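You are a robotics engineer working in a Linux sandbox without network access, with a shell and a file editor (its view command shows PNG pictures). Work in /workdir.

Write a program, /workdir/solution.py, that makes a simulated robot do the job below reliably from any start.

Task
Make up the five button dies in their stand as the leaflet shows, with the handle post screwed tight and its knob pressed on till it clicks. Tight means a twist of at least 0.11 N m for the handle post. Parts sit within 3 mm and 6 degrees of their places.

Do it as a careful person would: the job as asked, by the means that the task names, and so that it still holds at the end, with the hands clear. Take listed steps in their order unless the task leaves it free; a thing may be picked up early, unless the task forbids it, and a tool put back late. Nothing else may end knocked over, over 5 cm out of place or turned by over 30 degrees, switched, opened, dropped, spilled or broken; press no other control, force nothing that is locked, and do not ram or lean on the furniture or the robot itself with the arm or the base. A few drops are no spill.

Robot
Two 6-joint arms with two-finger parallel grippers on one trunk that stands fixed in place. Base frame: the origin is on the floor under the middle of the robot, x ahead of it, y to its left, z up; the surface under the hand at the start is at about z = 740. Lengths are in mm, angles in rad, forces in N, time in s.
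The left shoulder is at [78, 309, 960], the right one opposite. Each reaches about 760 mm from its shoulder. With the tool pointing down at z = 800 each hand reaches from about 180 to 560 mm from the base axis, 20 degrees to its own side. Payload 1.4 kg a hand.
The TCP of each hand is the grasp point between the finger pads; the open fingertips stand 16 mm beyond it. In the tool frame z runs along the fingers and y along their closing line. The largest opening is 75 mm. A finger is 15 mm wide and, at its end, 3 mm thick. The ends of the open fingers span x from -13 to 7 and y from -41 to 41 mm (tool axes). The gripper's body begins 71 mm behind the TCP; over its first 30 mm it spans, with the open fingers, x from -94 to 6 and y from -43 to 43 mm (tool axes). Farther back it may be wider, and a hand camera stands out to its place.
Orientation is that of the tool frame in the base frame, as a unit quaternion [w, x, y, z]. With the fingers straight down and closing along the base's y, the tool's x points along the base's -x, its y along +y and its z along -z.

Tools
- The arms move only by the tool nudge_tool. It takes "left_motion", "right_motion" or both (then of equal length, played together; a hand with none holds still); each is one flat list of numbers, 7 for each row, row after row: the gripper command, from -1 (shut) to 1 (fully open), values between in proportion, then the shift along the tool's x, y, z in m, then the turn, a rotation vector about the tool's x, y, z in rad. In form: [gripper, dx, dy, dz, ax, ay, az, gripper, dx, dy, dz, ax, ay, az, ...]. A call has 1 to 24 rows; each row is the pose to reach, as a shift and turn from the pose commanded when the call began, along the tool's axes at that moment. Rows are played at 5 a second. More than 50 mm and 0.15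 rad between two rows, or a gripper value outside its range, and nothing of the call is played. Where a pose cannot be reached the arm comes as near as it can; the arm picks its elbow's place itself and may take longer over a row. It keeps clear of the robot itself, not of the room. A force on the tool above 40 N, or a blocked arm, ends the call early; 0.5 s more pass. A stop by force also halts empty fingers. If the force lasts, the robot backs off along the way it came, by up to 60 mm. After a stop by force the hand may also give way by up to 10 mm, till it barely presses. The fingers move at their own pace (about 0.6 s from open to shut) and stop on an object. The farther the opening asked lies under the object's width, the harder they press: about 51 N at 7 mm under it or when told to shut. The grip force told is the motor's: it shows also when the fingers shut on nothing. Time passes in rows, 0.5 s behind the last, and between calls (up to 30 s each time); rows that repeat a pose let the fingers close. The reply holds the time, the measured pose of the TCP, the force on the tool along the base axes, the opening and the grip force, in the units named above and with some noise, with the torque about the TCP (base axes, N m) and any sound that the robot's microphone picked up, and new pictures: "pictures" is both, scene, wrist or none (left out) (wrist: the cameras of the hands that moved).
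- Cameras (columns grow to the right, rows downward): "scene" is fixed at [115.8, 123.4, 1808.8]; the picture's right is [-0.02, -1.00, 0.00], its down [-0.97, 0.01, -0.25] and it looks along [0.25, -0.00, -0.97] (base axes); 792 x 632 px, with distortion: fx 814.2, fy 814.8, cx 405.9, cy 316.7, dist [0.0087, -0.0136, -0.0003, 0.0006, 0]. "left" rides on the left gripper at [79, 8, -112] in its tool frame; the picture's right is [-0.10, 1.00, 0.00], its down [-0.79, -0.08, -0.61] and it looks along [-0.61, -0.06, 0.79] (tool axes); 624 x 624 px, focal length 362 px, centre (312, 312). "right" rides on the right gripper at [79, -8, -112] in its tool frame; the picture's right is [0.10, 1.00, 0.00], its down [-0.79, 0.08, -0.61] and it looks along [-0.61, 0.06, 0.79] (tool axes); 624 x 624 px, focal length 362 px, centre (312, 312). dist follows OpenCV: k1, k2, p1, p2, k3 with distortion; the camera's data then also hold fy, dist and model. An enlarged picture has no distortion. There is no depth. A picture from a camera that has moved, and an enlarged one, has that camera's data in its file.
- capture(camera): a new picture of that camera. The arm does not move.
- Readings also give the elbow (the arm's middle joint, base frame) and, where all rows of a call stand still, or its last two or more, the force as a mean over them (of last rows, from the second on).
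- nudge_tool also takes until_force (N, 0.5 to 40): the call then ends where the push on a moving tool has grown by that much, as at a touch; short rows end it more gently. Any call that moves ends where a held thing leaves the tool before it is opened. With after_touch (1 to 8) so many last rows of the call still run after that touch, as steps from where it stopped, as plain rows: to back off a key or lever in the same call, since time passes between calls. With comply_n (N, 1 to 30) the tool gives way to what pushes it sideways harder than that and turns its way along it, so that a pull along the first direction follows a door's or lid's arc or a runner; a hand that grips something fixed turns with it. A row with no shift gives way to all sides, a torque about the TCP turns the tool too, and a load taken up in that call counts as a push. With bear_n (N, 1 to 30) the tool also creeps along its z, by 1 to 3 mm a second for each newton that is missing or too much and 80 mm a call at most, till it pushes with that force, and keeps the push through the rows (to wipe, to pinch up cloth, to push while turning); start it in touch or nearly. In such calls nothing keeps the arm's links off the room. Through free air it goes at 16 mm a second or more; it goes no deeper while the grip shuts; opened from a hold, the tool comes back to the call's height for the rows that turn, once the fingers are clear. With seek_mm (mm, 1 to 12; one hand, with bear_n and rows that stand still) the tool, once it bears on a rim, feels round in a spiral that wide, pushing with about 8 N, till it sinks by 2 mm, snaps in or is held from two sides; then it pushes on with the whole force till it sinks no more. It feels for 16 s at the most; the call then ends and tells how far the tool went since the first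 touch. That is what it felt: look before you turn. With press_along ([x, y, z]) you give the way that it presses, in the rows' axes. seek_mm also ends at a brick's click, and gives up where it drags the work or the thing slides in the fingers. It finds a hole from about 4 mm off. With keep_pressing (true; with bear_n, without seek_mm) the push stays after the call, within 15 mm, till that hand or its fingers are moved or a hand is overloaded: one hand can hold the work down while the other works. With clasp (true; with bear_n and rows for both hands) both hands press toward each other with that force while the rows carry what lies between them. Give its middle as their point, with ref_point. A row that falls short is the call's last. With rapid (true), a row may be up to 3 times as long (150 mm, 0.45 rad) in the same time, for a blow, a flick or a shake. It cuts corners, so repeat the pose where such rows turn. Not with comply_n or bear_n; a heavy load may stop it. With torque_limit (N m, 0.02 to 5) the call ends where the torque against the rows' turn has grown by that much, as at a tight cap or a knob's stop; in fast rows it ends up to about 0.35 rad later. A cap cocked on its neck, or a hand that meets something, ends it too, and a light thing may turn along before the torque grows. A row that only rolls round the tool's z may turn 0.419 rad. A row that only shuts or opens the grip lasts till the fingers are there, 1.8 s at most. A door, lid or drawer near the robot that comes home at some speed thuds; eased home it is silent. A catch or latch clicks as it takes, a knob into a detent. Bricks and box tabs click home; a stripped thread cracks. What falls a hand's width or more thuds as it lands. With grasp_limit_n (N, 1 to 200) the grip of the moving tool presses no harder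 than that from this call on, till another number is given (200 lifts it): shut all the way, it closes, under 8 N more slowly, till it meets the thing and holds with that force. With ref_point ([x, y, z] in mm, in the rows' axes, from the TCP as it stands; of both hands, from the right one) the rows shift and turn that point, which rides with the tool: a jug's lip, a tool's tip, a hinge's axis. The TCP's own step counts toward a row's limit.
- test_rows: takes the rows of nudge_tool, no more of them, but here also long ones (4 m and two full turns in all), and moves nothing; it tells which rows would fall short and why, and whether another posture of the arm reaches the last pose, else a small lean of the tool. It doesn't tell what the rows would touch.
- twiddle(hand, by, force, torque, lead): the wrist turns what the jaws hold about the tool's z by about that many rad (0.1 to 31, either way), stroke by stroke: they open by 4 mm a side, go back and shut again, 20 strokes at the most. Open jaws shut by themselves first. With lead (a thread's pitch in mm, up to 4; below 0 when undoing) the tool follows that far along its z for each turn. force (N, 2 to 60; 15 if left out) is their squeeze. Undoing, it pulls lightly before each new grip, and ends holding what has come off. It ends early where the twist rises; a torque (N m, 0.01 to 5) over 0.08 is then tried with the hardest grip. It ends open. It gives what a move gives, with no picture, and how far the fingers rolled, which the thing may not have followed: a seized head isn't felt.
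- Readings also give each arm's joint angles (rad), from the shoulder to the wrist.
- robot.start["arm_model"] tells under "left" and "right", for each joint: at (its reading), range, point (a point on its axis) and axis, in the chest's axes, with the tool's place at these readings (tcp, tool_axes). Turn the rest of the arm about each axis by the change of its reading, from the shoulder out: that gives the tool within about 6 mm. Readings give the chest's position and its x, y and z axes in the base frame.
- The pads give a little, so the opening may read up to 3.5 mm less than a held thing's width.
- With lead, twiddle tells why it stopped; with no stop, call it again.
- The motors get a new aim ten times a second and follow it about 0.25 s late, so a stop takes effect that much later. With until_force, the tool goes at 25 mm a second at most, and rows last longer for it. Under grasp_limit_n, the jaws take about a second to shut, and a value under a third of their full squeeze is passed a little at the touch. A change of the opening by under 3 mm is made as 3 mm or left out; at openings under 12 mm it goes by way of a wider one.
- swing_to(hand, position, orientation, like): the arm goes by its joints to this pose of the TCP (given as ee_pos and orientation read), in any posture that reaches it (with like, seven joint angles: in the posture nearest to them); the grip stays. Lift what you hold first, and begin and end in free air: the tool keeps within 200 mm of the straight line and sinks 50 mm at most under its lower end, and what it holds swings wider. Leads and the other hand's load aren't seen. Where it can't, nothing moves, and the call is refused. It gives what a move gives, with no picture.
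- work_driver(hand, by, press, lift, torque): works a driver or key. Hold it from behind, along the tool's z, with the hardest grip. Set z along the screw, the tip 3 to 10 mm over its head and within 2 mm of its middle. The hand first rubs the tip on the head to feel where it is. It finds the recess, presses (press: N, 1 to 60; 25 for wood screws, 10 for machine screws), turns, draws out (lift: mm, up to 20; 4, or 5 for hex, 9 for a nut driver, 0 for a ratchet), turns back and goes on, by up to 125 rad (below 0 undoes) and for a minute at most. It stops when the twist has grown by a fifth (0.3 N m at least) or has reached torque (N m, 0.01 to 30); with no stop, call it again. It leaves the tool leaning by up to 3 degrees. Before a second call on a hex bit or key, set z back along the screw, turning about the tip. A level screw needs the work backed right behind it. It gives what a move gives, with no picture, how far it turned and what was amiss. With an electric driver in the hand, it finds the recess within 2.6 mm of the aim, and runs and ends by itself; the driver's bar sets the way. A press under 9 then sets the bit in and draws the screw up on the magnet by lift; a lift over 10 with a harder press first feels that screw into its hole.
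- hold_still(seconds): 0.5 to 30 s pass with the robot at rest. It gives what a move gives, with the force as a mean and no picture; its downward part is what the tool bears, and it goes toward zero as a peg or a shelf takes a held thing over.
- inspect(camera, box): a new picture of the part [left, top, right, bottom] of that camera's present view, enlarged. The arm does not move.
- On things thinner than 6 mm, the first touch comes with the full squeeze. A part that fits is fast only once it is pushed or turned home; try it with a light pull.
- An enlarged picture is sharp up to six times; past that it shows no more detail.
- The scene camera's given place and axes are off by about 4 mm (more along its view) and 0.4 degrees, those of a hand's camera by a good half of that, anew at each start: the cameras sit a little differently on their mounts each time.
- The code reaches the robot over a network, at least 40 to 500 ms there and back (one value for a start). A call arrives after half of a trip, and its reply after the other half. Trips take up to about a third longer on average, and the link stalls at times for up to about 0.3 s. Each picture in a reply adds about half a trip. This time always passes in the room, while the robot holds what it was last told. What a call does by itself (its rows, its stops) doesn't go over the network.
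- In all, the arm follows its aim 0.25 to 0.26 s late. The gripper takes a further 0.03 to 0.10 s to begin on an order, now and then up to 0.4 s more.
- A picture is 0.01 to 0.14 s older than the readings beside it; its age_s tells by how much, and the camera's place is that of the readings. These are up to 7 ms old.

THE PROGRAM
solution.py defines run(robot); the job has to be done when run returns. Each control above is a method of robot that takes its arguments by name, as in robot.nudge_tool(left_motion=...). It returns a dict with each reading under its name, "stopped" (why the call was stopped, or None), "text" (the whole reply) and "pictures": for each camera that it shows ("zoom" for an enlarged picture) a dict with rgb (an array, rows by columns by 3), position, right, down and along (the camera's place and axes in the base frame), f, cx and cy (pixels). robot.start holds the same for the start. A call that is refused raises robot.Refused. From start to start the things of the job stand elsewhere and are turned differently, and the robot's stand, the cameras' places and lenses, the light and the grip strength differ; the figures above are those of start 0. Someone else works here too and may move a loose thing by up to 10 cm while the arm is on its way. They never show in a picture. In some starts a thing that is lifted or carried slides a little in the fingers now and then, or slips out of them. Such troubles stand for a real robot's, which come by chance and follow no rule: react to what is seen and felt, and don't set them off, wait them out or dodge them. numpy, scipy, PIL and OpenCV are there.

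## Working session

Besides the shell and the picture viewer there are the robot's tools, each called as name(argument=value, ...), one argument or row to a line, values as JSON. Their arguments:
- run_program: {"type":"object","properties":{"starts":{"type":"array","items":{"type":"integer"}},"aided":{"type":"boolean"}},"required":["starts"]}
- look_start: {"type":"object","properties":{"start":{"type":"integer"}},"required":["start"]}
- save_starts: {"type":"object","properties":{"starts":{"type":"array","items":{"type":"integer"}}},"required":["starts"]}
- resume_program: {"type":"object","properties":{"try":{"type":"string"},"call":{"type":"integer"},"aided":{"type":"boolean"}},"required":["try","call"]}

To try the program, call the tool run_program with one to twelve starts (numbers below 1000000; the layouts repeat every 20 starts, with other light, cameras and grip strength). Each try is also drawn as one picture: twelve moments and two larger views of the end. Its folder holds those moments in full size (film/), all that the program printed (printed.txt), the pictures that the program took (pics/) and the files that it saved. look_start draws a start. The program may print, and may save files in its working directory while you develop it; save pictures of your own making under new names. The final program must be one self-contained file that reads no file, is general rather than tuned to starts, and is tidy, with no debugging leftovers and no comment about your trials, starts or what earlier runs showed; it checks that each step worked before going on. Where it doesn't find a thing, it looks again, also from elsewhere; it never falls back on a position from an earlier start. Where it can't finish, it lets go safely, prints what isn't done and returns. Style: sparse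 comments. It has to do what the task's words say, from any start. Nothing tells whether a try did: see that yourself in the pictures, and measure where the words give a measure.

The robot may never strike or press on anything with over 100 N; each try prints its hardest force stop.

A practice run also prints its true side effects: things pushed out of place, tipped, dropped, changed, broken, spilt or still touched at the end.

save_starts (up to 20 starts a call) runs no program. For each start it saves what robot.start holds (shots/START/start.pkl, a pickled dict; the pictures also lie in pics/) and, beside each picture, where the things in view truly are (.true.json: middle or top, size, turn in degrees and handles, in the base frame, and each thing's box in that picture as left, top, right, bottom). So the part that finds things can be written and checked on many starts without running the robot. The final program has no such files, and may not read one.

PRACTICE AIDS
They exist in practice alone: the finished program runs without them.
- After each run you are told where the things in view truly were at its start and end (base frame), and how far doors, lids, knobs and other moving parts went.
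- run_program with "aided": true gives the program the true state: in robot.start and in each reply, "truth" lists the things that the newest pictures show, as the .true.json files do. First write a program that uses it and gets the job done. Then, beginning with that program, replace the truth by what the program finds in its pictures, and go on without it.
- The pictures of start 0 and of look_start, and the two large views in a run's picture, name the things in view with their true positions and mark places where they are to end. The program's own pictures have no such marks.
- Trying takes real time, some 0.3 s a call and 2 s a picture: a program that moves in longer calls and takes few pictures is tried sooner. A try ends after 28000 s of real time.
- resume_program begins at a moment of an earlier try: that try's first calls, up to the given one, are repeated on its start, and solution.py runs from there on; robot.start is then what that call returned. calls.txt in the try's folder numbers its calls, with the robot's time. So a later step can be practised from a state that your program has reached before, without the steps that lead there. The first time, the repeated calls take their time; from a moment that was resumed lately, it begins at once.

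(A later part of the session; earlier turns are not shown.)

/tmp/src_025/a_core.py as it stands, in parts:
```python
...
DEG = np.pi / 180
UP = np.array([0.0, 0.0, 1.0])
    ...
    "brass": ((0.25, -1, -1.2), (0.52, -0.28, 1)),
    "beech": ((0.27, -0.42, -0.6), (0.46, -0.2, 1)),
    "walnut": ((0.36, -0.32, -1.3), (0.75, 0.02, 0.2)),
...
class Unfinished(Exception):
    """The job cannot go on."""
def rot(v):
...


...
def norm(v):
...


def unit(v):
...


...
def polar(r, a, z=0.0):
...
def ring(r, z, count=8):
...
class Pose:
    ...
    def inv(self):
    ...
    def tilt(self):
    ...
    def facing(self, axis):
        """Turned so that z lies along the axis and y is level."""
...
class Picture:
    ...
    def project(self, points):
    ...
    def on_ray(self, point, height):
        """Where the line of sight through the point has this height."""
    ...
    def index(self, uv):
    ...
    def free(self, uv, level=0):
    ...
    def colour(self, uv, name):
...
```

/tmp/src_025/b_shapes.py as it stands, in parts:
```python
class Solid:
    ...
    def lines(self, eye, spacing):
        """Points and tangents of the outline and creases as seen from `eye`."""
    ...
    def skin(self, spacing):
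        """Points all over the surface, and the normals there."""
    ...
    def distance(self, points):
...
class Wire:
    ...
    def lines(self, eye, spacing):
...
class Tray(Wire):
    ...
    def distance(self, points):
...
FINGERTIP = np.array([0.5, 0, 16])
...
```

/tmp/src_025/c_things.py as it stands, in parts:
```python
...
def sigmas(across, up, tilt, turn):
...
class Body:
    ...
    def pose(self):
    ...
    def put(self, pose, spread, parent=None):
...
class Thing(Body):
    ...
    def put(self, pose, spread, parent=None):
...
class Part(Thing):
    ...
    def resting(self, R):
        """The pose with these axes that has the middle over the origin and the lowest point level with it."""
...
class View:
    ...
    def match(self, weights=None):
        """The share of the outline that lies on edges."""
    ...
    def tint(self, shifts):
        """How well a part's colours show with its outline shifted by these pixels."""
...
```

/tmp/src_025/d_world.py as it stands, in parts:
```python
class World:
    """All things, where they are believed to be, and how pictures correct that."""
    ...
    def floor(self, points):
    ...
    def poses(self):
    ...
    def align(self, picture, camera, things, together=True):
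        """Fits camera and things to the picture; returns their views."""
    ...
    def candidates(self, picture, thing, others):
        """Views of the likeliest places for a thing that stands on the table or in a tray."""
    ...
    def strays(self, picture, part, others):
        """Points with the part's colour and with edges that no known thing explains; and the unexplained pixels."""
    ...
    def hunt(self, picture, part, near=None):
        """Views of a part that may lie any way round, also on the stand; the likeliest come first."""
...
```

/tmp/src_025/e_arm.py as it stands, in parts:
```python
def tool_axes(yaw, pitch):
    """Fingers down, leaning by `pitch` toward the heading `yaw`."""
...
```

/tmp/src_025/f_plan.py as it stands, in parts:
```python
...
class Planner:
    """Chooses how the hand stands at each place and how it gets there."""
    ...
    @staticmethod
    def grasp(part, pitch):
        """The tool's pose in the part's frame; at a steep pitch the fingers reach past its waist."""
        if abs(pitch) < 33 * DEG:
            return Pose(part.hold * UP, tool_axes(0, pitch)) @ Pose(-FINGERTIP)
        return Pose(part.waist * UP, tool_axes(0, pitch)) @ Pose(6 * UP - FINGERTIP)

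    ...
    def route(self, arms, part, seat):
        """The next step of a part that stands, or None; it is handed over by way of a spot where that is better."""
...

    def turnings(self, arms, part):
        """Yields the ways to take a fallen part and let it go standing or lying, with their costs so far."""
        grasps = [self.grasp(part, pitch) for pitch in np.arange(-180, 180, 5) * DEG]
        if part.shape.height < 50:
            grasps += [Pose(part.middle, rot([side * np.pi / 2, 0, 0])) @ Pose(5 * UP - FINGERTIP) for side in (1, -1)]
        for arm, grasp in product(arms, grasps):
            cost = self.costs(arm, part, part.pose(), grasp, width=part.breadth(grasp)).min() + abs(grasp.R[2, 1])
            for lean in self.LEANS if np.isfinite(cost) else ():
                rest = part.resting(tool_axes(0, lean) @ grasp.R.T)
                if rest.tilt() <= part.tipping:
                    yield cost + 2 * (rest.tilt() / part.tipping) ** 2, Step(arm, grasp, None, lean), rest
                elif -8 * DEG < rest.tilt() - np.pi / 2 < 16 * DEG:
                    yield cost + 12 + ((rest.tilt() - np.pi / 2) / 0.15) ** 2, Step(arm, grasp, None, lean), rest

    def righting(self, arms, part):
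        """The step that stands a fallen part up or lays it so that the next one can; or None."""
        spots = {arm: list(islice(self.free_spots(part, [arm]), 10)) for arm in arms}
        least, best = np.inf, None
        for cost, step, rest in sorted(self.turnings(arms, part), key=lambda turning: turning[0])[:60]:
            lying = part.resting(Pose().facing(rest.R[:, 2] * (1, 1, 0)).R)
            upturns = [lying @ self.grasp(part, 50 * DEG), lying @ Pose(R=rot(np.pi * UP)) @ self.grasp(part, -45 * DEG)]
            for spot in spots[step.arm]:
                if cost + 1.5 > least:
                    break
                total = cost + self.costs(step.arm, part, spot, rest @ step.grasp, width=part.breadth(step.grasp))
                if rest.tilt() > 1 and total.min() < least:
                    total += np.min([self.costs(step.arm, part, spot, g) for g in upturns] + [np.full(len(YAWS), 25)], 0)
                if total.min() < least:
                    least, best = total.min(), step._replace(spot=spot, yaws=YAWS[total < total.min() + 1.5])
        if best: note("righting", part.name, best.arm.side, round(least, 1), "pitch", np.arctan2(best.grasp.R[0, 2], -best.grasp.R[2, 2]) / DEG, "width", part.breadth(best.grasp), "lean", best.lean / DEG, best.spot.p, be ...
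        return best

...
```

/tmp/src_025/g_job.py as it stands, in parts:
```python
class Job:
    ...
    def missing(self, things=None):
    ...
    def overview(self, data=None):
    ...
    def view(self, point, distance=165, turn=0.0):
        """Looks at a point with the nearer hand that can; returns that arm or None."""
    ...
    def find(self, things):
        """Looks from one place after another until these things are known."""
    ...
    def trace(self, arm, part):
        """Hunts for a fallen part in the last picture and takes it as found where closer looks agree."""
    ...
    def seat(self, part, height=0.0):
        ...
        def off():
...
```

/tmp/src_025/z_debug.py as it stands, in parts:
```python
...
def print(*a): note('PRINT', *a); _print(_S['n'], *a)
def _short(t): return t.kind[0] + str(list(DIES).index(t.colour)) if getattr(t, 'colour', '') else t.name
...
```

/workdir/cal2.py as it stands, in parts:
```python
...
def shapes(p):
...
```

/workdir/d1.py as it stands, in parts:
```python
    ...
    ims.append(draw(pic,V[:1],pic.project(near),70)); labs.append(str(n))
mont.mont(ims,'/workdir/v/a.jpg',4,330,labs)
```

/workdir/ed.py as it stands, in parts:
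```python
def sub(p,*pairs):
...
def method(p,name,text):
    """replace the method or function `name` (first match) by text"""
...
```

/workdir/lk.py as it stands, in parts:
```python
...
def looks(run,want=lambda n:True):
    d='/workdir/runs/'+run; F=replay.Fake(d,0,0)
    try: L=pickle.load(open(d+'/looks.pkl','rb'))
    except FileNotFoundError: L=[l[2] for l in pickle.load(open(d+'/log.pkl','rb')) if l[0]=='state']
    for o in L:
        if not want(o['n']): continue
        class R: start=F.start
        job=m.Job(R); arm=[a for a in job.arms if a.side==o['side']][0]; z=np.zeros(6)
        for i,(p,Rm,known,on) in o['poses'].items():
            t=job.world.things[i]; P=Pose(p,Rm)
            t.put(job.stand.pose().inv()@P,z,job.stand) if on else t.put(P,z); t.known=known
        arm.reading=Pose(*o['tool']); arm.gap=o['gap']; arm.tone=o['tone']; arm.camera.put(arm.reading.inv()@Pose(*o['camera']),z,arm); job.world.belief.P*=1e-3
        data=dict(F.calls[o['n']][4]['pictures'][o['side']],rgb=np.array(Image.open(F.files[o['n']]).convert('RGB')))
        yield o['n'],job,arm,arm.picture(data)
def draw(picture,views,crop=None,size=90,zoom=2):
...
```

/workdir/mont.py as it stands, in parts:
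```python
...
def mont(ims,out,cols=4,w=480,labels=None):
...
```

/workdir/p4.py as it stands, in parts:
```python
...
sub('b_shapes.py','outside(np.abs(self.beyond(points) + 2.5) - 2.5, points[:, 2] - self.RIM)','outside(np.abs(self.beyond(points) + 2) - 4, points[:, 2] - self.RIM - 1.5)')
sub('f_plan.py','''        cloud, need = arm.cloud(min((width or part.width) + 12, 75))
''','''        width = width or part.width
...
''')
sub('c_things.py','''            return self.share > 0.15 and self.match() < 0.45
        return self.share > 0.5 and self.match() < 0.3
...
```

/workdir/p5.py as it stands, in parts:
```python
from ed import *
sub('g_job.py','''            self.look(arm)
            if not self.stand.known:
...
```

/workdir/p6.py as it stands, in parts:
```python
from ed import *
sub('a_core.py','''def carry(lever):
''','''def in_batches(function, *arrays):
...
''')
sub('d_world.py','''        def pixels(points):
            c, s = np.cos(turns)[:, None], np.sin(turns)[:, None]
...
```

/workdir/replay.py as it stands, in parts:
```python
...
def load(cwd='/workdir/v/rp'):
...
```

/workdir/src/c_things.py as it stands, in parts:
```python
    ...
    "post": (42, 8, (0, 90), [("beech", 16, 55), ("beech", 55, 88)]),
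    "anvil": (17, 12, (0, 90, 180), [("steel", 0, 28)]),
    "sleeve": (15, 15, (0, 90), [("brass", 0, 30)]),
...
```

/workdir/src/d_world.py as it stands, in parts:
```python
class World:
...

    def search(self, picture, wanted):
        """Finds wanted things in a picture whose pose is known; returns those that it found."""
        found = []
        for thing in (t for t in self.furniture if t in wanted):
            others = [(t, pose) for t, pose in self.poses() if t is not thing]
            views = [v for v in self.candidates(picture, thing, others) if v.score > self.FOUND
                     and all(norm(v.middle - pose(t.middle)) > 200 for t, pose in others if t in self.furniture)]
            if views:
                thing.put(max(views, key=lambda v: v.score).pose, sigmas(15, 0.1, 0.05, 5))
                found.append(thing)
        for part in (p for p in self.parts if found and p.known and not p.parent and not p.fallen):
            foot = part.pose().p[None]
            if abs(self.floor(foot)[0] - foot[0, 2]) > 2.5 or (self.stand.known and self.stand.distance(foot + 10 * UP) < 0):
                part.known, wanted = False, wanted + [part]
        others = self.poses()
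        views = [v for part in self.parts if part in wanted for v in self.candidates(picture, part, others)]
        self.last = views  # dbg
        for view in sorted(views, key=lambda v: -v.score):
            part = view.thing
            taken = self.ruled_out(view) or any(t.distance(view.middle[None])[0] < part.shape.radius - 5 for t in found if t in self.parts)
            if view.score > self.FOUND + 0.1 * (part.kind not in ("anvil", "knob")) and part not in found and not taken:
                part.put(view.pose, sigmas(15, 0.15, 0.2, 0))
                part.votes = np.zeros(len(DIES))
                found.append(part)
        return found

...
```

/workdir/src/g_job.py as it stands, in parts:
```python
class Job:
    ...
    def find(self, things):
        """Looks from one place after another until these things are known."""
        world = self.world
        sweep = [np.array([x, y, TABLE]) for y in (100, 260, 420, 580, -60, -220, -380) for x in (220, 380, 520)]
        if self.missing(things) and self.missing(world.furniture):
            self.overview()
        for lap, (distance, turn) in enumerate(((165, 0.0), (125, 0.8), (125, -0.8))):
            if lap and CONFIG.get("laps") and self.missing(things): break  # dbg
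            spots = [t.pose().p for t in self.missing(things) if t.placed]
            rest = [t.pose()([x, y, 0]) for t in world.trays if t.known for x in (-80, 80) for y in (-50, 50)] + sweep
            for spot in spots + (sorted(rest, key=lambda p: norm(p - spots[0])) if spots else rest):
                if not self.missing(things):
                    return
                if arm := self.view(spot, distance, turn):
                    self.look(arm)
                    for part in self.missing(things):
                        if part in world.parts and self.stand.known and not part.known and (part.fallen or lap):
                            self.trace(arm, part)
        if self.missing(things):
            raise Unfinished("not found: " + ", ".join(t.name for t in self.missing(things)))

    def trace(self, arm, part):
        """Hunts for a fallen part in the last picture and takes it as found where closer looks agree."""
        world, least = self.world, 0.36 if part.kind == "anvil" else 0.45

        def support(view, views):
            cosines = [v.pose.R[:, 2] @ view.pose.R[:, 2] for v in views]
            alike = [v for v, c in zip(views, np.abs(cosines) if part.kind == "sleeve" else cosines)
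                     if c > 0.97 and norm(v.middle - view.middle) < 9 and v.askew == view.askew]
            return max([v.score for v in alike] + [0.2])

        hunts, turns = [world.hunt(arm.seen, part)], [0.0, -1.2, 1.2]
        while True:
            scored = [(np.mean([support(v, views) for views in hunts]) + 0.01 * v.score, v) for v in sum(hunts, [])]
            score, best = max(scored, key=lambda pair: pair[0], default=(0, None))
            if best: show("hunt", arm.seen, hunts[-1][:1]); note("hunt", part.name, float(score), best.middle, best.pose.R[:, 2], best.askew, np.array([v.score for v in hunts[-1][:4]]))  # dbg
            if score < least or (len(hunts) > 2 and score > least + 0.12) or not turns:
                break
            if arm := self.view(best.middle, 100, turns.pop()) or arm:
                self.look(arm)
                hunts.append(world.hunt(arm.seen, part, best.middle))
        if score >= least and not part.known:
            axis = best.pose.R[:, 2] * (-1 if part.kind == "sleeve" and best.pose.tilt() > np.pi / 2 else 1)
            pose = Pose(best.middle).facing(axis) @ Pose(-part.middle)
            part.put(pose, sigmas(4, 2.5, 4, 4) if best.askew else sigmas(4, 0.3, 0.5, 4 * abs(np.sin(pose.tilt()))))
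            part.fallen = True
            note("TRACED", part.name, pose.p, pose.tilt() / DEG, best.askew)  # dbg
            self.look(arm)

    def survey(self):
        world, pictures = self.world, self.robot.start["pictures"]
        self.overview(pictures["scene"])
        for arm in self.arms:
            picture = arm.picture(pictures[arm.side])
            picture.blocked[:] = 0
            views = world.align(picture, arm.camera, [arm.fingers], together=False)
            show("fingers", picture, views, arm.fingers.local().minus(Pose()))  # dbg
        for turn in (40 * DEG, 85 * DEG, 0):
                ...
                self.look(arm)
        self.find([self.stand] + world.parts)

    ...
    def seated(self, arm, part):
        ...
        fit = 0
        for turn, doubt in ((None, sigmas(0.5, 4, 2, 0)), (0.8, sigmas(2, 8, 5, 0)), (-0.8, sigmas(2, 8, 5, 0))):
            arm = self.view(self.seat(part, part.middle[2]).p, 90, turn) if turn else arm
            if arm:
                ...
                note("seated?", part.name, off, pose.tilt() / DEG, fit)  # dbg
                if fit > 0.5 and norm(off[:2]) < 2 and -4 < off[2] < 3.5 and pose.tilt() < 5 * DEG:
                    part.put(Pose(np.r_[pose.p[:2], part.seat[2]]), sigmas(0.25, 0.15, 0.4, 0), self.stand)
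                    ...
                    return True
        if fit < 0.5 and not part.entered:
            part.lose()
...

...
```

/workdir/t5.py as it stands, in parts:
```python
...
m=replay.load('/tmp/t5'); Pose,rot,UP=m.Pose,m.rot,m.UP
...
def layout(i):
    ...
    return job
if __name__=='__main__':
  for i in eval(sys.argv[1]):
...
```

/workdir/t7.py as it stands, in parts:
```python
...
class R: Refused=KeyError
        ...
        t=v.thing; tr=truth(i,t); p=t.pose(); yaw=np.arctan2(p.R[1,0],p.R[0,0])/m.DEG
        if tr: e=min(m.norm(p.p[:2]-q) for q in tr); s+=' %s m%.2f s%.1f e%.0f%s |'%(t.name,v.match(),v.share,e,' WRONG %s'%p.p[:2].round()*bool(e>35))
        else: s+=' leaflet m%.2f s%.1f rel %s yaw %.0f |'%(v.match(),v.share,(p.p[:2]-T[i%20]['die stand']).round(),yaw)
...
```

```bash
cd /workdir && cat ed.py && python3 - <<'EOF'
from ed import *
sub('c_things','''"anvil": (17, 12, (0, 90, 180),''','''"anvil": (17, 12, (0, 76, 90, 180),''')
sub('d_world','''            views = [v for v in self.candidates(picture, thing, others) if v.score > self.FOUND
                     and all(norm(v.middle - pose(t.middle)) > 200 for t, pose in others if t in self.furniture)]
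            if views:
                thing.put(max(views, key=lambda v: v.score).pose, sigmas(15, 0.1, 0.05, 5))
''','''            views = [v for v in self.candidates(picture, thing, others) if v.score > self.FOUND and self.apart(v, others)]
            if views:
                thing.put(max(views, key=lambda v: v.score).pose, sigmas(30, 0.1, 0.05, 5))
''','''    def search(self, picture, wanted):''','''    def apart(self, view, others):
        """Whether a piece of furniture would stand clear of the others."""
        others = [(t, pose) for t, pose in others if t in self.furniture]
        outline = view.pose(view.thing.shapes[0].lines(1000 * UP, 5)[0])
        return self.room(outline, others) > -1 and all(norm(view.middle - pose(t.middle)) > 200 for t, pose in others)

    def search(self, picture, wanted):''')
sub('g_job','''        if self.missing(things):
            raise Unfinished("not found: " + ", ".join(t.name for t in self.missing(things)))
''','''        if names := [t.name for t in self.missing(things) if t not in world.trays]:
            raise Unfinished("not found: " + ", ".join(names))
''','''        self.find([self.stand] + world.parts)''','''        self.find([self.stand] + world.trays + world.parts)''',
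'''                            self.trace(arm, part)''','''                            self.trace(arm, part, (0.36 if part.kind == "anvil" else 0.45) * 0.88 ** lap)''',
'''    def trace(self, arm, part):''','''    def trace(self, arm, part, least):''',
'''        world, least = self.world, 0.36 if part.kind == "anvil" else 0.45
''','''        world = self.world
''',
'''        fit = 0
        for turn, doubt''','''        there = False
        for turn, doubt''',
'''                if fit > 0.5 and norm(off[:2]) < 2 and -4 < off[2] < 3.5 and pose.tilt() < 5 * DEG:''','''                there = fit > 0.5 and off[2] > -4
                if there and norm(off[:2]) < 2 and off[2] < 3.5 and pose.tilt() < 5 * DEG:''',
'''        if fit < 0.5 and not part.entered:''','''        if not (there or part.entered):''')
EOF
cat t5.py; cat > t9.py <<'EOF'
"""dry run: parts that rolled until they touched something; can a hand take them?"""
import t5,sys,time,numpy as np
from t5 import m,Pose,rot,UP
np.set_printoptions(suppress=True,precision=2,linewidth=200)
m.note=lambda *a:0; m.print=lambda *a:print('      ',*a)
def case(seed):
    rng=np.random.default_rng(seed); job=t5.layout(seed%20); w=job.world; k=rng.integers(17); part=w.parts[k]; t5.cur,t5.cur_part=part.name,None
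    for p in w.parts[:k]: p.put(Pose(p.seat),np.zeros(6),w.stand)
    a,b=part.pose().p,job.seat(part).p; others=[t for t in w.things if t.placed and t is not part]
    prof=np.concatenate([m.ring(r,z,24) for r,z,_ in part.shape.profile]+[part.skin])
    def at(c,R,z):
        P=Pose([c[0],c[1],z])@part.resting(R); d=[t.distance(P(prof)+(0,0,.3)).min() for t in others]; return P,min(d),others[int(np.argmin(d))].name
    for _ in range(500):
        c=a+(b-a)*rng.choice([0,0,rng.random(),1])+rng.normal(size=3)*30; turn=rng.uniform(0,7); R=rot(turn*UP)@rot([0,np.pi/2,0])
        z=764 if m.norm((c-w.stand.pose().p)[:2])<92 else w.floor(c[None])[0]
        P,room,who=at(c,R,z)
        if room>0: break
    for _ in range(int(rng.uniform(0,90))):
        c2=c+m.polar(1,turn+np.pi/2)
        if z==764 and m.norm((c2-w.stand.pose().p)[:2])>92: break
        Q,room,who=at(c2,R,z)
        if room<-1.5 or (room<0 and who!='tray') or c2[0]<150: break
        c,P=c2,Q
    part.put(P,np.zeros(6)); part.fallen=True
    return job,part,'%d %s %s room %.0f %s'%(seed,part.name,P(part.middle).round(),room,who)
if __name__=='__main__':
  for seed in eval(sys.argv[1]):
    job,part,s=case(seed); t0=time.time()
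    step=job.planner.route(job.arms,part,job.seat(part)) or job.planner.righting(job.arms,part)
    print(s,'OK' if step else 'NONE','%.0fs'%(time.time()-t0),flush=True)
EOF
(timeout 560 python3 t9.py "range(0,70)" > /tmp/o1 2>&1 & timeout 560 python3 t9.py "range(70,140)" > /tmp/o2 2>&1; wait); cat /tmp/o1 /tmp/o2 | grep -c OK; cat /tmp/o1 /tmp/o2 | grep -v OK
```

```text
def sub(p,*pairs):
    p='/workdir/src/'+p; s=open(p).read()
    for a,b in zip(pairs[::2],pairs[1::2]):
        assert s.count(a)==1,(p,a,s.count(a)); s=s.replace(a,b)
    open(p,'w').write(s)
def method(p,name,text):
    """replace the method or function `name` (first match) by text"""
    import re
    p='/workdir/src/'+p; s=open(p).read()
    m=re.search(r'^( *)def %s\(.*?(?=^\n+(?:\1| {0,3})(?:def |class |@)|\Z)'%name,s,re.S|re.M)
    assert m,name
    open(p,'w').write(s[:m.start()]+text.strip('\n')+'\n'+s[m.end():] if text else s[:m.start()-1]+s[m.end():])
"""dry run of routes and paths with a perfect fake robot"""
import replay,pickle,sys,numpy as np,time
from scipy.spatial.transform import Rotation
m=replay.load('/tmp/t5'); Pose,rot,UP=m.Pose,m.rot,m.UP
O=pickle.load(open('/workdir/m3.pkl','rb'))
class R:
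    Refused=KeyError; t=0
    def nudge_tool(s,**a):
        arm=[x for x in job.arms if x.side+'_motion' in a][0]; rows=np.reshape(a[arm.side+'_motion'],(-1,7)); s.t+=.2*len(rows)+.9
        P=[arm.command@Pose(r[1:4]*1000,rot(r[4:])) for r in rows]; q,room=arm.solve(P)
        d=[b.minus(a) for a,b in zip([arm.command]+P,P)]
        if max(np.linalg.norm(x[:3]) for x in d)>50 or max(np.linalg.norm(x[3:]) for x in d)>.15: print('   ROW TOO LONG',cur)
        if room.min()<0.0: print('   REACH',cur,arm.side,room.min().round(2),P[room.argmin()].p.round(),q[room.argmin()].round(2))
        e=P[-1].moved(-arm.LAG); x,y,z,w=Rotation.from_matrix(e.R).as_quat(); Q=np.zeros(7); Q[arm.JOINTS]=q[-1]
        gap=max(arm.opening,cur_part.width-1 if cur_part else 0); k=arm.side
        return {k+'_orientation':[w,x,y,z],k+'_ee_pos':e.p,k+'_finger_gap':gap,'stopped':None,k+'_wrist_force':[0,0,0],k+'_torque':[0,0,0],k+'_joint angles':Q,'text':''}
def layout(i):
    global job,r
    r=R(); r.start=pickle.load(open(f'/workdir/shots/{i}/start.pkl','rb')); job=m.Job(r); w=job.world; m.show=lambda *a:0; job.overview(r.start['pictures']['scene'])
    T={k:Pose(*v) for k,v in O[i].items()}; d=T['p1'].p-T['s0'].p; F=Pose(T['p1'].p,rot([0,0,np.arctan2(d[1],d[0])])); T['post']=Pose(F([92,0,0])); T['knob']=Pose(F([-92,-74,0])); T.setdefault('p4',Pose(F([92,-74,0])))
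    d=T['a0'].p-T['s1'].p
    w.trays[0].put(Pose(F.p-4*UP,F.R),np.zeros(6)); w.trays[1].put(Pose(T['s3'].p-4*UP,rot([0,0,np.arctan2(d[1],d[0])])),np.zeros(6)); w.stand.put(T['stand'],np.zeros(6))
    for p in w.parts: p.put(T[m._short(p)],np.zeros(6))
    job.look=lambda arm:{t:1 for t in w.things}
    return job
if __name__=='__main__':
  for i in eval(sys.argv[1]):
    cur,cur_part='',None; job=layout(i); w=job.world; out=[]; t0=time.time()
    def note(*a):
        if a[0]=='route': out.append('%s:%s%d%s(%.0f)'%(m._short(cur_part),a[2][0],a[4],'*' if a[5] is not None else '',a[3]))
    m.note=note; m.print=lambda *a:print('   ',cur,*a)
    def screw(arm,pitch):
        job.enter(arm); f,l=job.planner.stroke(arm,arm.held,job.seat(arm.held),pitch); out.append('stroke %.1f'%(f-l)); arm.shift(-7*UP); job.let_go(arm,arm.held)
    job.screw=screw; job.press_on=job.drop_in
    job.lower=lambda arm,depth:arm.shift(-depth*UP)
    for t in w.trays:
        for x in (-55,70):
            if not job.planner.viewpoint(min(job.arms,key=lambda a:a.radius(t.pose()([x,0,0]))),t.pose()([x,0,0]),165,0): print('no view',t.pose()([x,0,0]))
    for p in w.parts:
        cur,cur_part=p.name,p
        try: job.fit(p)
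        except m.Unfinished as e: print('   XXXX',cur,e); [setattr(a,'held',None) for a in job.arms]; p.put(Pose(p.seat),np.zeros(6),w.stand)
    print(i,w.stand.pose().p[:2].round(),'sim %.0f cpu %.0f'%(r.t,time.time()-t0),' '.join(o for o in out if not o.endswith(('(1)','(2)','(3)'))),flush=True)
77
21 yellow anvil [221. 356. 754.] room -2 tray NONE 4s
108 post [376.  55. 753.] room -0 stand NONE 4sTraceback (most recent call last):
  File "<stdin>", line 2, in <module>
  File "/workdir/ed.py", line 2, in sub
    p='/workdir/src/'+p; s=open(p).read()
                           ~~~~^^^
FileNotFoundError: [Errno 2] No such file or directory: '/workdir/src/c_things'
```

```bash
cd /workdir && python3 - <<'EOF'
from ed import *
sub('c_things.py','''"anvil": (17, 12, (0, 90, 180),''','''"anvil": (17, 12, (0, 76, 90, 180),''')
sub('d_world.py','''            views = [v for v in self.candidates(picture, thing, others) if v.score > self.FOUND
                     and all(norm(v.middle - pose(t.middle)) > 200 for t, pose in others if t in self.furniture)]
            if views:
                thing.put(max(views, key=lambda v: v.score).pose, sigmas(15, 0.1, 0.05, 5))
''','''            views = [v for v in self.candidates(picture, thing, others) if v.score > self.FOUND and self.apart(v, others)]
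            if views:
                thing.put(max(views, key=lambda v: v.score).pose, sigmas(30, 0.1, 0.05, 5))
''','''    def search(self, picture, wanted):''','''    def apart(self, view, others):
        """Whether a piece of furniture would stand clear of the others."""
        others = [(t, pose) for t, pose in others if t in self.furniture]
        outline = view.pose(view.thing.shapes[0].lines(1000 * UP, 5)[0])
        return self.room(outline, others) > -1 and all(norm(view.middle - pose(t.middle)) > 200 for t, pose in others)

    def search(self, picture, wanted):''')
sub('g_job.py','''        if self.missing(things):
            raise Unfinished("not found: " + ", ".join(t.name for t in self.missing(things)))
''','''        if names := [t.name for t in self.missing(things) if t not in world.trays]:
            raise Unfinished("not found: " + ", ".join(names))
''','''        self.find([self.stand] + world.parts)''','''        self.find([self.stand] + world.trays + world.parts)''',
'''                            self.trace(arm, part)''','''                            self.trace(arm, part, (0.36 if part.kind == "anvil" else 0.45) * 0.88 ** lap)''',
'''    def trace(self, arm, part):''','''    def trace(self, arm, part, least):''',
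'''        world, least = self.world, 0.36 if part.kind == "anvil" else 0.45
''','''        world = self.world
''',
'''        fit = 0
        for turn, doubt''','''        there = False
        for turn, doubt''',
'''                if fit > 0.5 and norm(off[:2]) < 2 and -4 < off[2] < 3.5 and pose.tilt() < 5 * DEG:''','''                there = fit > 0.5 and off[2] > -4
                if there and norm(off[:2]) < 2 and off[2] < 3.5 and pose.tilt() < 5 * DEG:''',
'''        if fit < 0.5 and not part.entered:''','''        if not (there or part.entered):''')
EOF
cp /tmp/o1 /tmp/n1; cp /tmp/o2 /tmp/n2
sed -i "s/|'%(t.name,v.match(),v.share,e,/r%.0f|'%(t.name,v.match(),v.share,e,/; s/\*bool(e>35))/*bool(e>35),w.room(p(t.shapes[0].lines(1000*m.UP,5)[0]),[(u,u.pose()) for u in w.furniture if u.known and u is not t]))/" t7.py
(python3 t7.py "list(range(20))+list(range(40,60))" > /tmp/o1 2>&1 & python3 t7.py "range(60,100)" > /tmp/o2 2>&1; wait); cat /tmp/o1 /tmp/o2 | grep -E "WRONG|Error|r-?[0-9]\||r1[0-9]\|" | cut -c1-200; cat /tmp/o1 /tmp/o2 | grep -v "MISSING \[\]" | sed 's/ .*MISSING//' | tr '\n' ' '; grep -E "^(45|85|62) " /tmp/o1 /tmp/o2
```

```text
0 [ 12  12 181] 4s  stand m0.81 s1.0 e6 r84| leaflet m0.73 s0.7 rel [173. -84.] yaw -4 | tray m0.85 s0.8 e6 r19| tray m0.91 s0.6 e5 r69| MISSING []
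18 [  9   0 179] 4s  stand m0.81 s1.0 e6 r48| leaflet m0.50 s0.8 rel [229.   0.] yaw 0 | tray m0.91 s0.8 e8 r18| tray m0.86 s0.6 e4 r29| MISSING []
40 [  5  14 179] 3s  stand m0.83 s1.0 e6 r84| leaflet m0.64 s0.8 rel [183. -89.] yaw -4 | tray m0.83 s0.7 e7 r18| tray m0.93 s0.6 e8 r69| MISSING []
60 [  7   9 179] 4s  stand m0.80 s1.0 e1 r83| leaflet m0.38 s0.8 rel [181. -83.] yaw -5 | tray m0.86 s0.8 e3 r13| tray m0.92 s0.6 e2 r72| MISSING []
78 [ -9  25 212] 5s  leaflet m0.50 s0.9 rel [243.  -6.] yaw 2 | tray m0.87 s0.9 e9 r13| tray m0.86 s0.8 e11 r33| MISSING ['stand']
80 [  4   0 177] 4s  stand m0.83 s1.0 e10 r84| leaflet m0.54 s0.8 rel [188. -83.] yaw -4 | tray m0.90 s0.7 e14 r70| tray m0.86 s0.8 e8 r18| MISSING []
98 [-17  23 209] 5s  leaflet m0.33 s0.8 rel [226.  -4.] yaw 2 | tray m0.80 s0.6 e3 r7| tray m0.72 s0.5 e3 r31| MISSING ['stand']
2 ['stand'] 3 ['tray'] 5 ['tray'] 8 ['stand'] 9 ['tray'] 15 ['stand', 'tray'] 17 ['tray'] 19 ['stand'] 42 ['leaflet', 'tray'] 43 ['stand'] 45 ['tray'] 47 ['stand'] 52 ['stand'] 53 ['stand'] 55 ['tray'] 57 ['stand'] 58 ['stand'] 59 ['stand', 'tray'] 62 ['tray'] 65 ['tray'] 68 ['stand'] 69 ['stand'] 70 ['stand'] 71 ['tray'] 75 ['tray'] 78 ['stand'] 79 ['stand', 'tray'] 82 ['stand'] 83 ['tray'] 89 ['stand'] 91 ['stand', 'tray'] 95 ['tray'] 97 ['tray'] 98 ['stand'] /tmp/o1:45 [ -7 100 114] 9s  stand m0.66 s0.9 e6 r72| leaflet m0.39 s1.0 rel [165. -49.] yaw 2 | tray m0.84 s0.9 e5 r45| MISSING ['tray']
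/tmp/o2:62 [  5 102 115] 5s  stand m0.69 s1.0 e11 r45| leaflet m0.25 s0.8 rel [191. -14.] yaw 0 | tray m0.86 s1.0 e6 r28| MISSING ['tray']
/tmp/o2:85 [  3 102 121] 5s  stand m0.70 s1.0 e8 r71| leaflet m0.30 s1.0 rel [173. -49.] yaw 3 | tray m0.89 s1.0 e5 r42| tray m0.64 s0.9 e13 r40| MISSING []
```

```bash
cd /workdir && python3 - <<'EOF'
from ed import *
method('d_world.py','apart','''
    def apart(self, view, others):
        """Whether a piece of furniture would stand clear of the others, as far as their models tell."""
        outline = view.pose(view.thing.shapes[0].lines(1000 * UP, 5)[0])
        return all(t.distance(outline).min() > -1 - 6 * max(t.slack, view.thing.slack) + 2.4
                   and norm(view.middle - pose(t.middle)) > 200 for t, pose in others if t in self.furniture)
''')
sub('d_world.py',"> -1 - 6 * max(t.slack, view.thing.slack) + 2.4\n","> (-25 if self.leaflet in (t, view.thing) else -1)\n",", as far as their models tell.",".")
EOF
python3 t7.py "[2,45,57,65,95,91,42,98]" | cut -c1-220
cat > x6.py <<'EOF'
from lk import *
import mont
np.set_printoptions(suppress=True,precision=2,linewidth=200)
ims=[];labs=[]
for name,P,ns in (('post',[385,-11,766],(128,135,142,156,176)),('a1',[244,-99,761],(305,308,330))):
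  P=np.array(P,float)
  for n,job,arm,pic in looks('025_start45',lambda n:n in ns):
    w=job.world; part=[p for p in w.parts if m._short(p)==name][0]
    k=int(np.argmax([t.pose().p[0] for t in w.trays])); w.trays[k].put(Pose([324,-133,740],m.rot([0,0,-1*m.DEG])),m.sigmas(5,0,0,2)); w.align(pic,arm.camera,[w.trays[k]],False)
    seeds,fresh=w.strays(pic,part,[(t,p) for t,p in w.poses() if t is not part])
    V=w.hunt(pic,part); N=w.hunt(pic,part,P)
    f=lambda v:'%.2f m%.2f t%.2f %s %s %s'%(v.score,v.match(),v.tint(np.zeros((1,2)))[0],v.middle.round(),v.pose.R[:,2],v.askew)
    print(n,[round(float(m.norm(pic.on_ray(s,P[2])-P))) for s in seeds],f(V[0]) if V else None,'| near',f(N[0]) if N else None,flush=True)
    ims.append(draw(pic,V[:1],pic.project(P),90)); labs.append(str(n))
mont.mont(ims,'/workdir/v/a.jpg',4,360,labs)
EOF
python3 x6.py
```

```text
2 [ -4  48 211] 5s  leaflet m0.37 s0.9 rel [197. -30.] yaw -1 | tray m0.90 s0.6 e7 r35| tray m0.83 s0.7 e9 r62| MISSING ['stand']
45 [ -7 100 114] 10s  stand m0.66 s0.9 e6 r72| leaflet m0.39 s1.0 rel [165. -49.] yaw 2 | tray m0.84 s0.9 e5 r45| MISSING ['tray']
57 [-28 -76 228] 7s  leaflet m0.71 s0.8 rel [162.  97.] yaw -2 | tray m0.88 s0.7 e7 r52| tray m0.83 s0.4 e12 r111| MISSING ['stand']
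65 [  1   2 148] 6s  stand m0.80 s1.0 e5 r72| leaflet m0.74 s0.8 rel [175. -46.] yaw 3 | tray m0.87 s0.5 e6 r43| MISSING ['tray']
95 [  3  39 181] 7s  leaflet m0.50 s0.9 rel [204. -20.] yaw -0 | tray m0.85 s0.7 e12 r30| stand m0.69 s0.8 e9 r101| MISSING ['tray']
91 [-21 -86 133] 7s  tray m0.73 s0.9 e5 r45| leaflet m0.90 s0.3 rel [179.  47.] yaw -3 | MISSING ['stand', 'tray']
42 [-68 111 188] 6s  stand m0.75 s0.9 e22 r44| tray m0.86 s0.7 e20 r45| MISSING ['leaflet', 'tray']
98 [-17  23 209] 5s  leaflet m0.33 s0.8 rel [226.  -4.] yaw 2 | tray m0.80 s0.6 e3 r7| tray m0.72 s0.5 e3 r31| MISSING ['stand']
128 [29, 14, 36, 186, 198] 0.46 m0.82 t0.65 [381. -13. 766.] [ 0.05 -0.97  0.25] True | near 0.46 m0.82 t0.65 [381. -13. 766.] [ 0.05 -0.97  0.25] True
135 [144, 160, 128, 33, 22] 0.37 m0.79 t0.54 [381. -15. 765.] [ 0.04 -0.96  0.27] True | near 0.37 m0.79 t0.54 [381. -15. 765.] [ 0.04 -0.96  0.27] True
142 [35, 136, 40, 16, 222] 0.41 m0.67 t0.68 [382. -14. 764.] [ 0.04 -0.96  0.28] True | near 0.41 m0.67 t0.68 [382. -14. 764.] [ 0.04 -0.96  0.28] True
156 [152, 30, 13, 266, 196] 0.33 m0.45 t0.97 [384.  -9. 757.] [ 0.2  -0.98  0.  ] False | near 0.36 m0.70 t0.89 [379. -11. 768.] [ 0.07 -0.97  0.24] True
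176 [38, 20, 12, 31, 28] 0.46 m0.76 t0.68 [380. -18. 768.] [ 0.04 -0.96  0.28] True | near 0.46 m0.76 t0.68 [380. -18. 768.] [ 0.04 -0.96  0.28] True
305 [10, 273, 304, 186, 195] 0.36 m0.61 t1.00 [ 235. -105.  760.] [-0.8   0.59  0.  ] False | near 0.36 m0.61 t1.00 [ 235. -105.  760.] [-0.8   0.59  0.  ] False
308 [11, 31, 194, 18, 258] 0.49 m0.48 t1.00 [ 232. -108.  760.] [-0.79  0.62  0.  ] False | near 0.49 m0.48 t1.00 [ 232. -108.  760.] [-0.79  0.62  0.  ] False
330 [12, 180, 207, 154, 354] 0.34 m0.58 t1.00 [ 235. -107.  761.] [-0.82  0.58  0.04] True | near 0.34 m0.51 t1.00 [ 236. -108.  760.] [-0.82  0.57  0.  ] False
```

```bash
cd /workdir && cat > d3.py <<'EOF'
import sys; sys.argv[1:]=['[]']
from t7 import *
for i in (65,2,57):
    r=R(); r.start=pickle.load(open(f'/workdir/shots/{i}/start.pkl','rb')); job=m.Job(r); w=job.world; m.show=lambda *a:0
    c=m.World.candidates
    def cand(s,pic,t,o):
        V=c(s,pic,t,o); print(i,t.name,[(round(float(v.score),2),v.pose.p[:2].round().tolist(),s.apart(v,o)) for v in V[:3]]); return V
    m.World.candidates=cand; job.overview(r.start['pictures']['scene']); m.World.candidates=c
EOF
python3 d3.py
cat > x7.py <<'EOF'
from lk import *
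import glob
np.set_printoptions(suppress=True,precision=2,linewidth=200)
for d in sorted(glob.glob('/workdir/runs/02[345]_*')):
    run=d.split('/')[-1]; A=[]
    try: L=[l for l in pickle.load(open(d+'/log.pkl','rb')) if l[0]=='look' and l[2] in('left','right') and any(v[0]=='post' and v[3]>.6 and v[4]>.6 for v in l[4])]
    except Exception: continue
    ns=[l[1] for l in L][::max(1,len(L)//6)]
    for n,job,arm,pic in looks(run,lambda n:n in ns):
        p=job.world.parts[0]; P=p.pose(); eye=P.inv()(pic.pose.p); s=p.skin[((m.unit(eye-p.skin)*p.normals).sum(1)>.35)&(p.skin[:,2]>50)&(p.skin[:,2]<85)]
        uv=pic.project(P(s)); uv=uv[pic.free(uv)]
        if len(uv)>3: A.append(np.r_[np.median(pic.tones[pic.index(uv)],0),pic.colour(uv,'beech').mean()])
    if A: A=np.array(A); print(run,A.min(0),A.max(0),flush=True)
EOF
python3 x7.py
```

```text
65 stand [(0.66, [341.0, 166.0], True)]
65 leaflet [(0.69, [509.0, 118.0], True), (0.13, [592.0, -14.0], True), (0.25, [504.0, 286.0], True)]
65 tray [(0.33, [358.0, -137.0], True), (0.57, [353.0, 499.0], True), (0.27, [247.0, -134.0], True)]
65 tray [(0.33, [358.0, -137.0], True), (0.57, [353.0, 499.0], False), (0.27, [247.0, -134.0], True)]
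65 tray [(0.6, [359.0, 508.0], False), (0.39, [358.0, -133.0], True), (0.39, [251.0, -132.0], True)]
2 stand [(0.41, [339.0, 230.0], True)]
2 leaflet [(0.84, [536.0, 204.0], True), (0.24, [529.0, 405.0], True), (0.36, [536.0, -4.0], True)]
2 tray [(0.58, [336.0, -157.0], True), (0.63, [348.0, 493.0], True), (0.25, [212.0, -147.0], True)]
2 tray [(0.58, [336.0, -157.0], True), (0.63, [348.0, 493.0], False), (0.25, [212.0, -147.0], True)]
2 stand [(0.42, [343.0, 223.0], True)]
57 stand [(0.42, [350.0, 48.0], True)]
57 leaflet [(0.79, [522.0, 142.0], True), (0.3, [515.0, -34.0], True), (0.32, [529.0, 307.0], True)]
57 tray [(0.74, [323.0, 379.0], True), (0.43, [315.0, -290.0], True), (0.15, [460.0, -290.0], True)]
57 tray [(0.74, [323.0, 379.0], False), (0.43, [315.0, -290.0], True), (0.15, [460.0, -290.0], True)]
57 stand [(0.4, [347.0, 47.0], True)]
023_start1 [ 0.29 -0.36 -0.41  0.57] [ 0.47 -0.17  0.61  1.  ]
023_start10 [ 0.32 -0.39 -0.62  0.36] [ 0.52 -0.24  0.42  1.  ]
023_start15 [ 0.31 -0.4  -0.42  0.59] [ 0.49 -0.22  0.33  0.87]
023_start2 [ 0.28 -0.38 -0.32  0.41] [ 0.5  -0.15  0.45  1.  ]
023_start4 [ 0.33 -0.38 -0.41  0.64] [ 0.47 -0.24  0.16  0.97]
023_start6 [ 0.35 -0.37 -0.37  0.8 ] [ 0.47 -0.28  0.17  0.97]
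023_start7 [ 0.39 -0.39 -0.31  0.72] [ 0.48 -0.29  0.26  1.  ]
023_start8 [ 0.37 -0.34 -0.35  0.71] [ 0.44 -0.3  -0.06  0.87]
024_start18 [ 0.36 -0.38 -0.31  0.55] [ 0.5  -0.23  0.47  0.94]
024_start21 [ 0.15 -0.37 -0.32  0.14] [ 0.5  -0.04  0.73  1.  ]
024_start22 [ 0.22 -0.39 -0.4   0.44] [ 0.49 -0.16  0.51  1.  ]
024_start24 [ 0.28 -0.37 -0.51  0.55] [ 0.49 -0.18  0.36  1.  ]
024_start26 [ 0.34 -0.39 -0.39  0.38] [ 0.51 -0.25  0.4   1.  ]
024_start27 [ 0.31 -0.4  -0.5   0.38] [ 0.51 -0.24  0.33  0.98]
024_start30 [ 0.36 -0.39 -0.44  0.57] [ 0.5  -0.3   0.32  0.94]
024_start31 [ 0.38 -0.4  -0.51  0.31] [ 0.52 -0.3   0.19  0.89]
024_start33 [ 0.32 -0.4  -0.46  0.64] [ 0.49 -0.26  0.28  1.  ]
025_start41 [ 0.2  -0.38 -0.7   0.34] [ 0.48 -0.1   0.24  1.  ]
025_start43 [ 0.32 -0.38 -0.68  0.54] [ 0.5  -0.19  0.61  0.99]
025_start45 [ 0.12 -0.28 -0.87  0.36] [ 0.45 -0.11  0.15  0.77]
025_start48 [ 0.2  -0.36 -0.32  0.42] [ 0.49 -0.18  0.41  0.99]
025_start54 [ 0.32 -0.35 -0.43  0.72] [ 0.47 -0.24  0.32  1.  ]
025_start56 [ 0.24 -0.37 -0.43  0.25] [ 0.51 -0.05  0.49  0.88]
025_start57 [ 0.23 -0.31 -0.    0.46] [ 0.35 -0.14  0.06  0.9 ]
025_start59 [ 0.32 -0.37 -0.5   0.32] [ 0.52 -0.23  0.56  0.89]
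```

```bash
cd /workdir && python3 - <<'EOF'
from ed import *
sub('a_core.py','"beech": ((0.27, -0.42, -0.6), (0.46, -0.2, 1)),','"beech": ((0.23, -0.42, -0.6), (0.5, -0.16, 1)),')
EOF
cat > d4.py <<'EOF'
import t9,t5,numpy as np,lk
from t5 import m,Pose,UP
def tries(job,part):
    w=job.waist=part.waist; out=[]
    for depth,waist in ((6,w),(3,w),(1,w),(6,w+20*(w>40)),(6,w-15*(w>40))):
        part.waist=waist
        m.Planner.grasp=staticmethod(lambda part,pitch:Pose(part.hold*UP,m.tool_axes(0,pitch))@Pose(-m.FINGERTIP) if abs(pitch)<33*m.DEG else Pose(part.waist*UP,m.tool_axes(0,pitch))@Pose(depth*UP-m.FINGERTIP))
        out.append((depth,waist,bool(job.planner.righting(job.arms,part))))
    return out
for seed in (21,108):
    job,part,s=t9.case(seed); print(s,tries(job,part),flush=True)
job=t5.layout(17); part=job.world.parts[0]; part.put(Pose([427.8,-189.8,757]).facing(np.array([-1,.02,0])),np.zeros(6)); print('57',tries(job,part))
job.world.parts[8].placed=False; print('57 cleared',tries(job,part))
EOF
python3 d4.py
```

```text
21 yellow anvil [221. 356. 754.] room -2 tray [(6, 17, False), (3, 17, False), (1, 17, True), (6, 17, False), (6, 17, False)]
108 post [376.  55. 753.] room -0 stand [(6, 42, False), (3, 42, False), (1, 42, False), (6, 62, False), (6, 27, False)]
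57 [(6, 42, False), (3, 42, True), (1, 42, True), (6, 62, False), (6, 27, False)]
57 cleared [(6, 27, False), (3, 27, True), (1, 27, True), (6, 27, False), (6, 27, False)]
```

```bash
cd /workdir && python3 - <<'EOF'
from ed import *
sub('f_plan.py','''    def grasp(part, pitch):
        """The tool's pose in the part's frame; at a steep pitch the fingers reach past its waist."""''','''    def grasp(part, pitch, past=6.0):
        """The tool's pose in the part's frame; at a steep pitch the fingers reach `past` its waist."""''',
'Pose(6 * UP - FINGERTIP)','Pose(past * UP - FINGERTIP)',
'def turnings(self, arms, part):','def turnings(self, arms, part, past):',
'grasps = [self.grasp(part, pitch) for pitch in np.arange(-180, 180, 5) * DEG]','grasps = [self.grasp(part, pitch, past) for pitch in np.arange(-180, 180, 5) * DEG]',
'''            grasps += [Pose(part.middle, rot([side * np.pi / 2, 0, 0])) @ Pose(5 * UP - FINGERTIP) for side in (1, -1)]''',
'''            grasps += [Pose(part.middle, rot([s * np.pi / 2, 0, 0])) @ Pose((past - 1) * UP - FINGERTIP) for s in (1, -1)]''',
'''        least, best = np.inf, None
        for cost, step, rest in sorted(self.turnings(arms, part), key=lambda turning: turning[0])[:60]:''',
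'''        turnings = list(self.turnings(arms, part, 6.0)) or list(self.turnings(arms, part, 1.5))
        least, best = np.inf, None
        for cost, step, rest in sorted(turnings, key=lambda turning: turning[0])[:60]:''')
EOF
cat > d4.py <<'EOF'
import t9,t5,numpy as np
from t5 import m,Pose,UP
for seed in (21,108):
    job,part,s=t9.case(seed); print(s,bool(job.planner.righting(job.arms,part)),flush=True)
job=t5.layout(17); part=job.world.parts[0]; part.put(Pose([427.8,-189.8,757]).facing(np.array([-1,.02,0])),np.zeros(6)); print('57',bool(job.planner.righting(job.arms,part)))
EOF
python3 d4.py; python3 build.py
```

```text
21 yellow anvil [221. 356. 754.] room -2 tray True
108 post [376.  55. 753.] room -0 stand False
57 True
2039 lines
```

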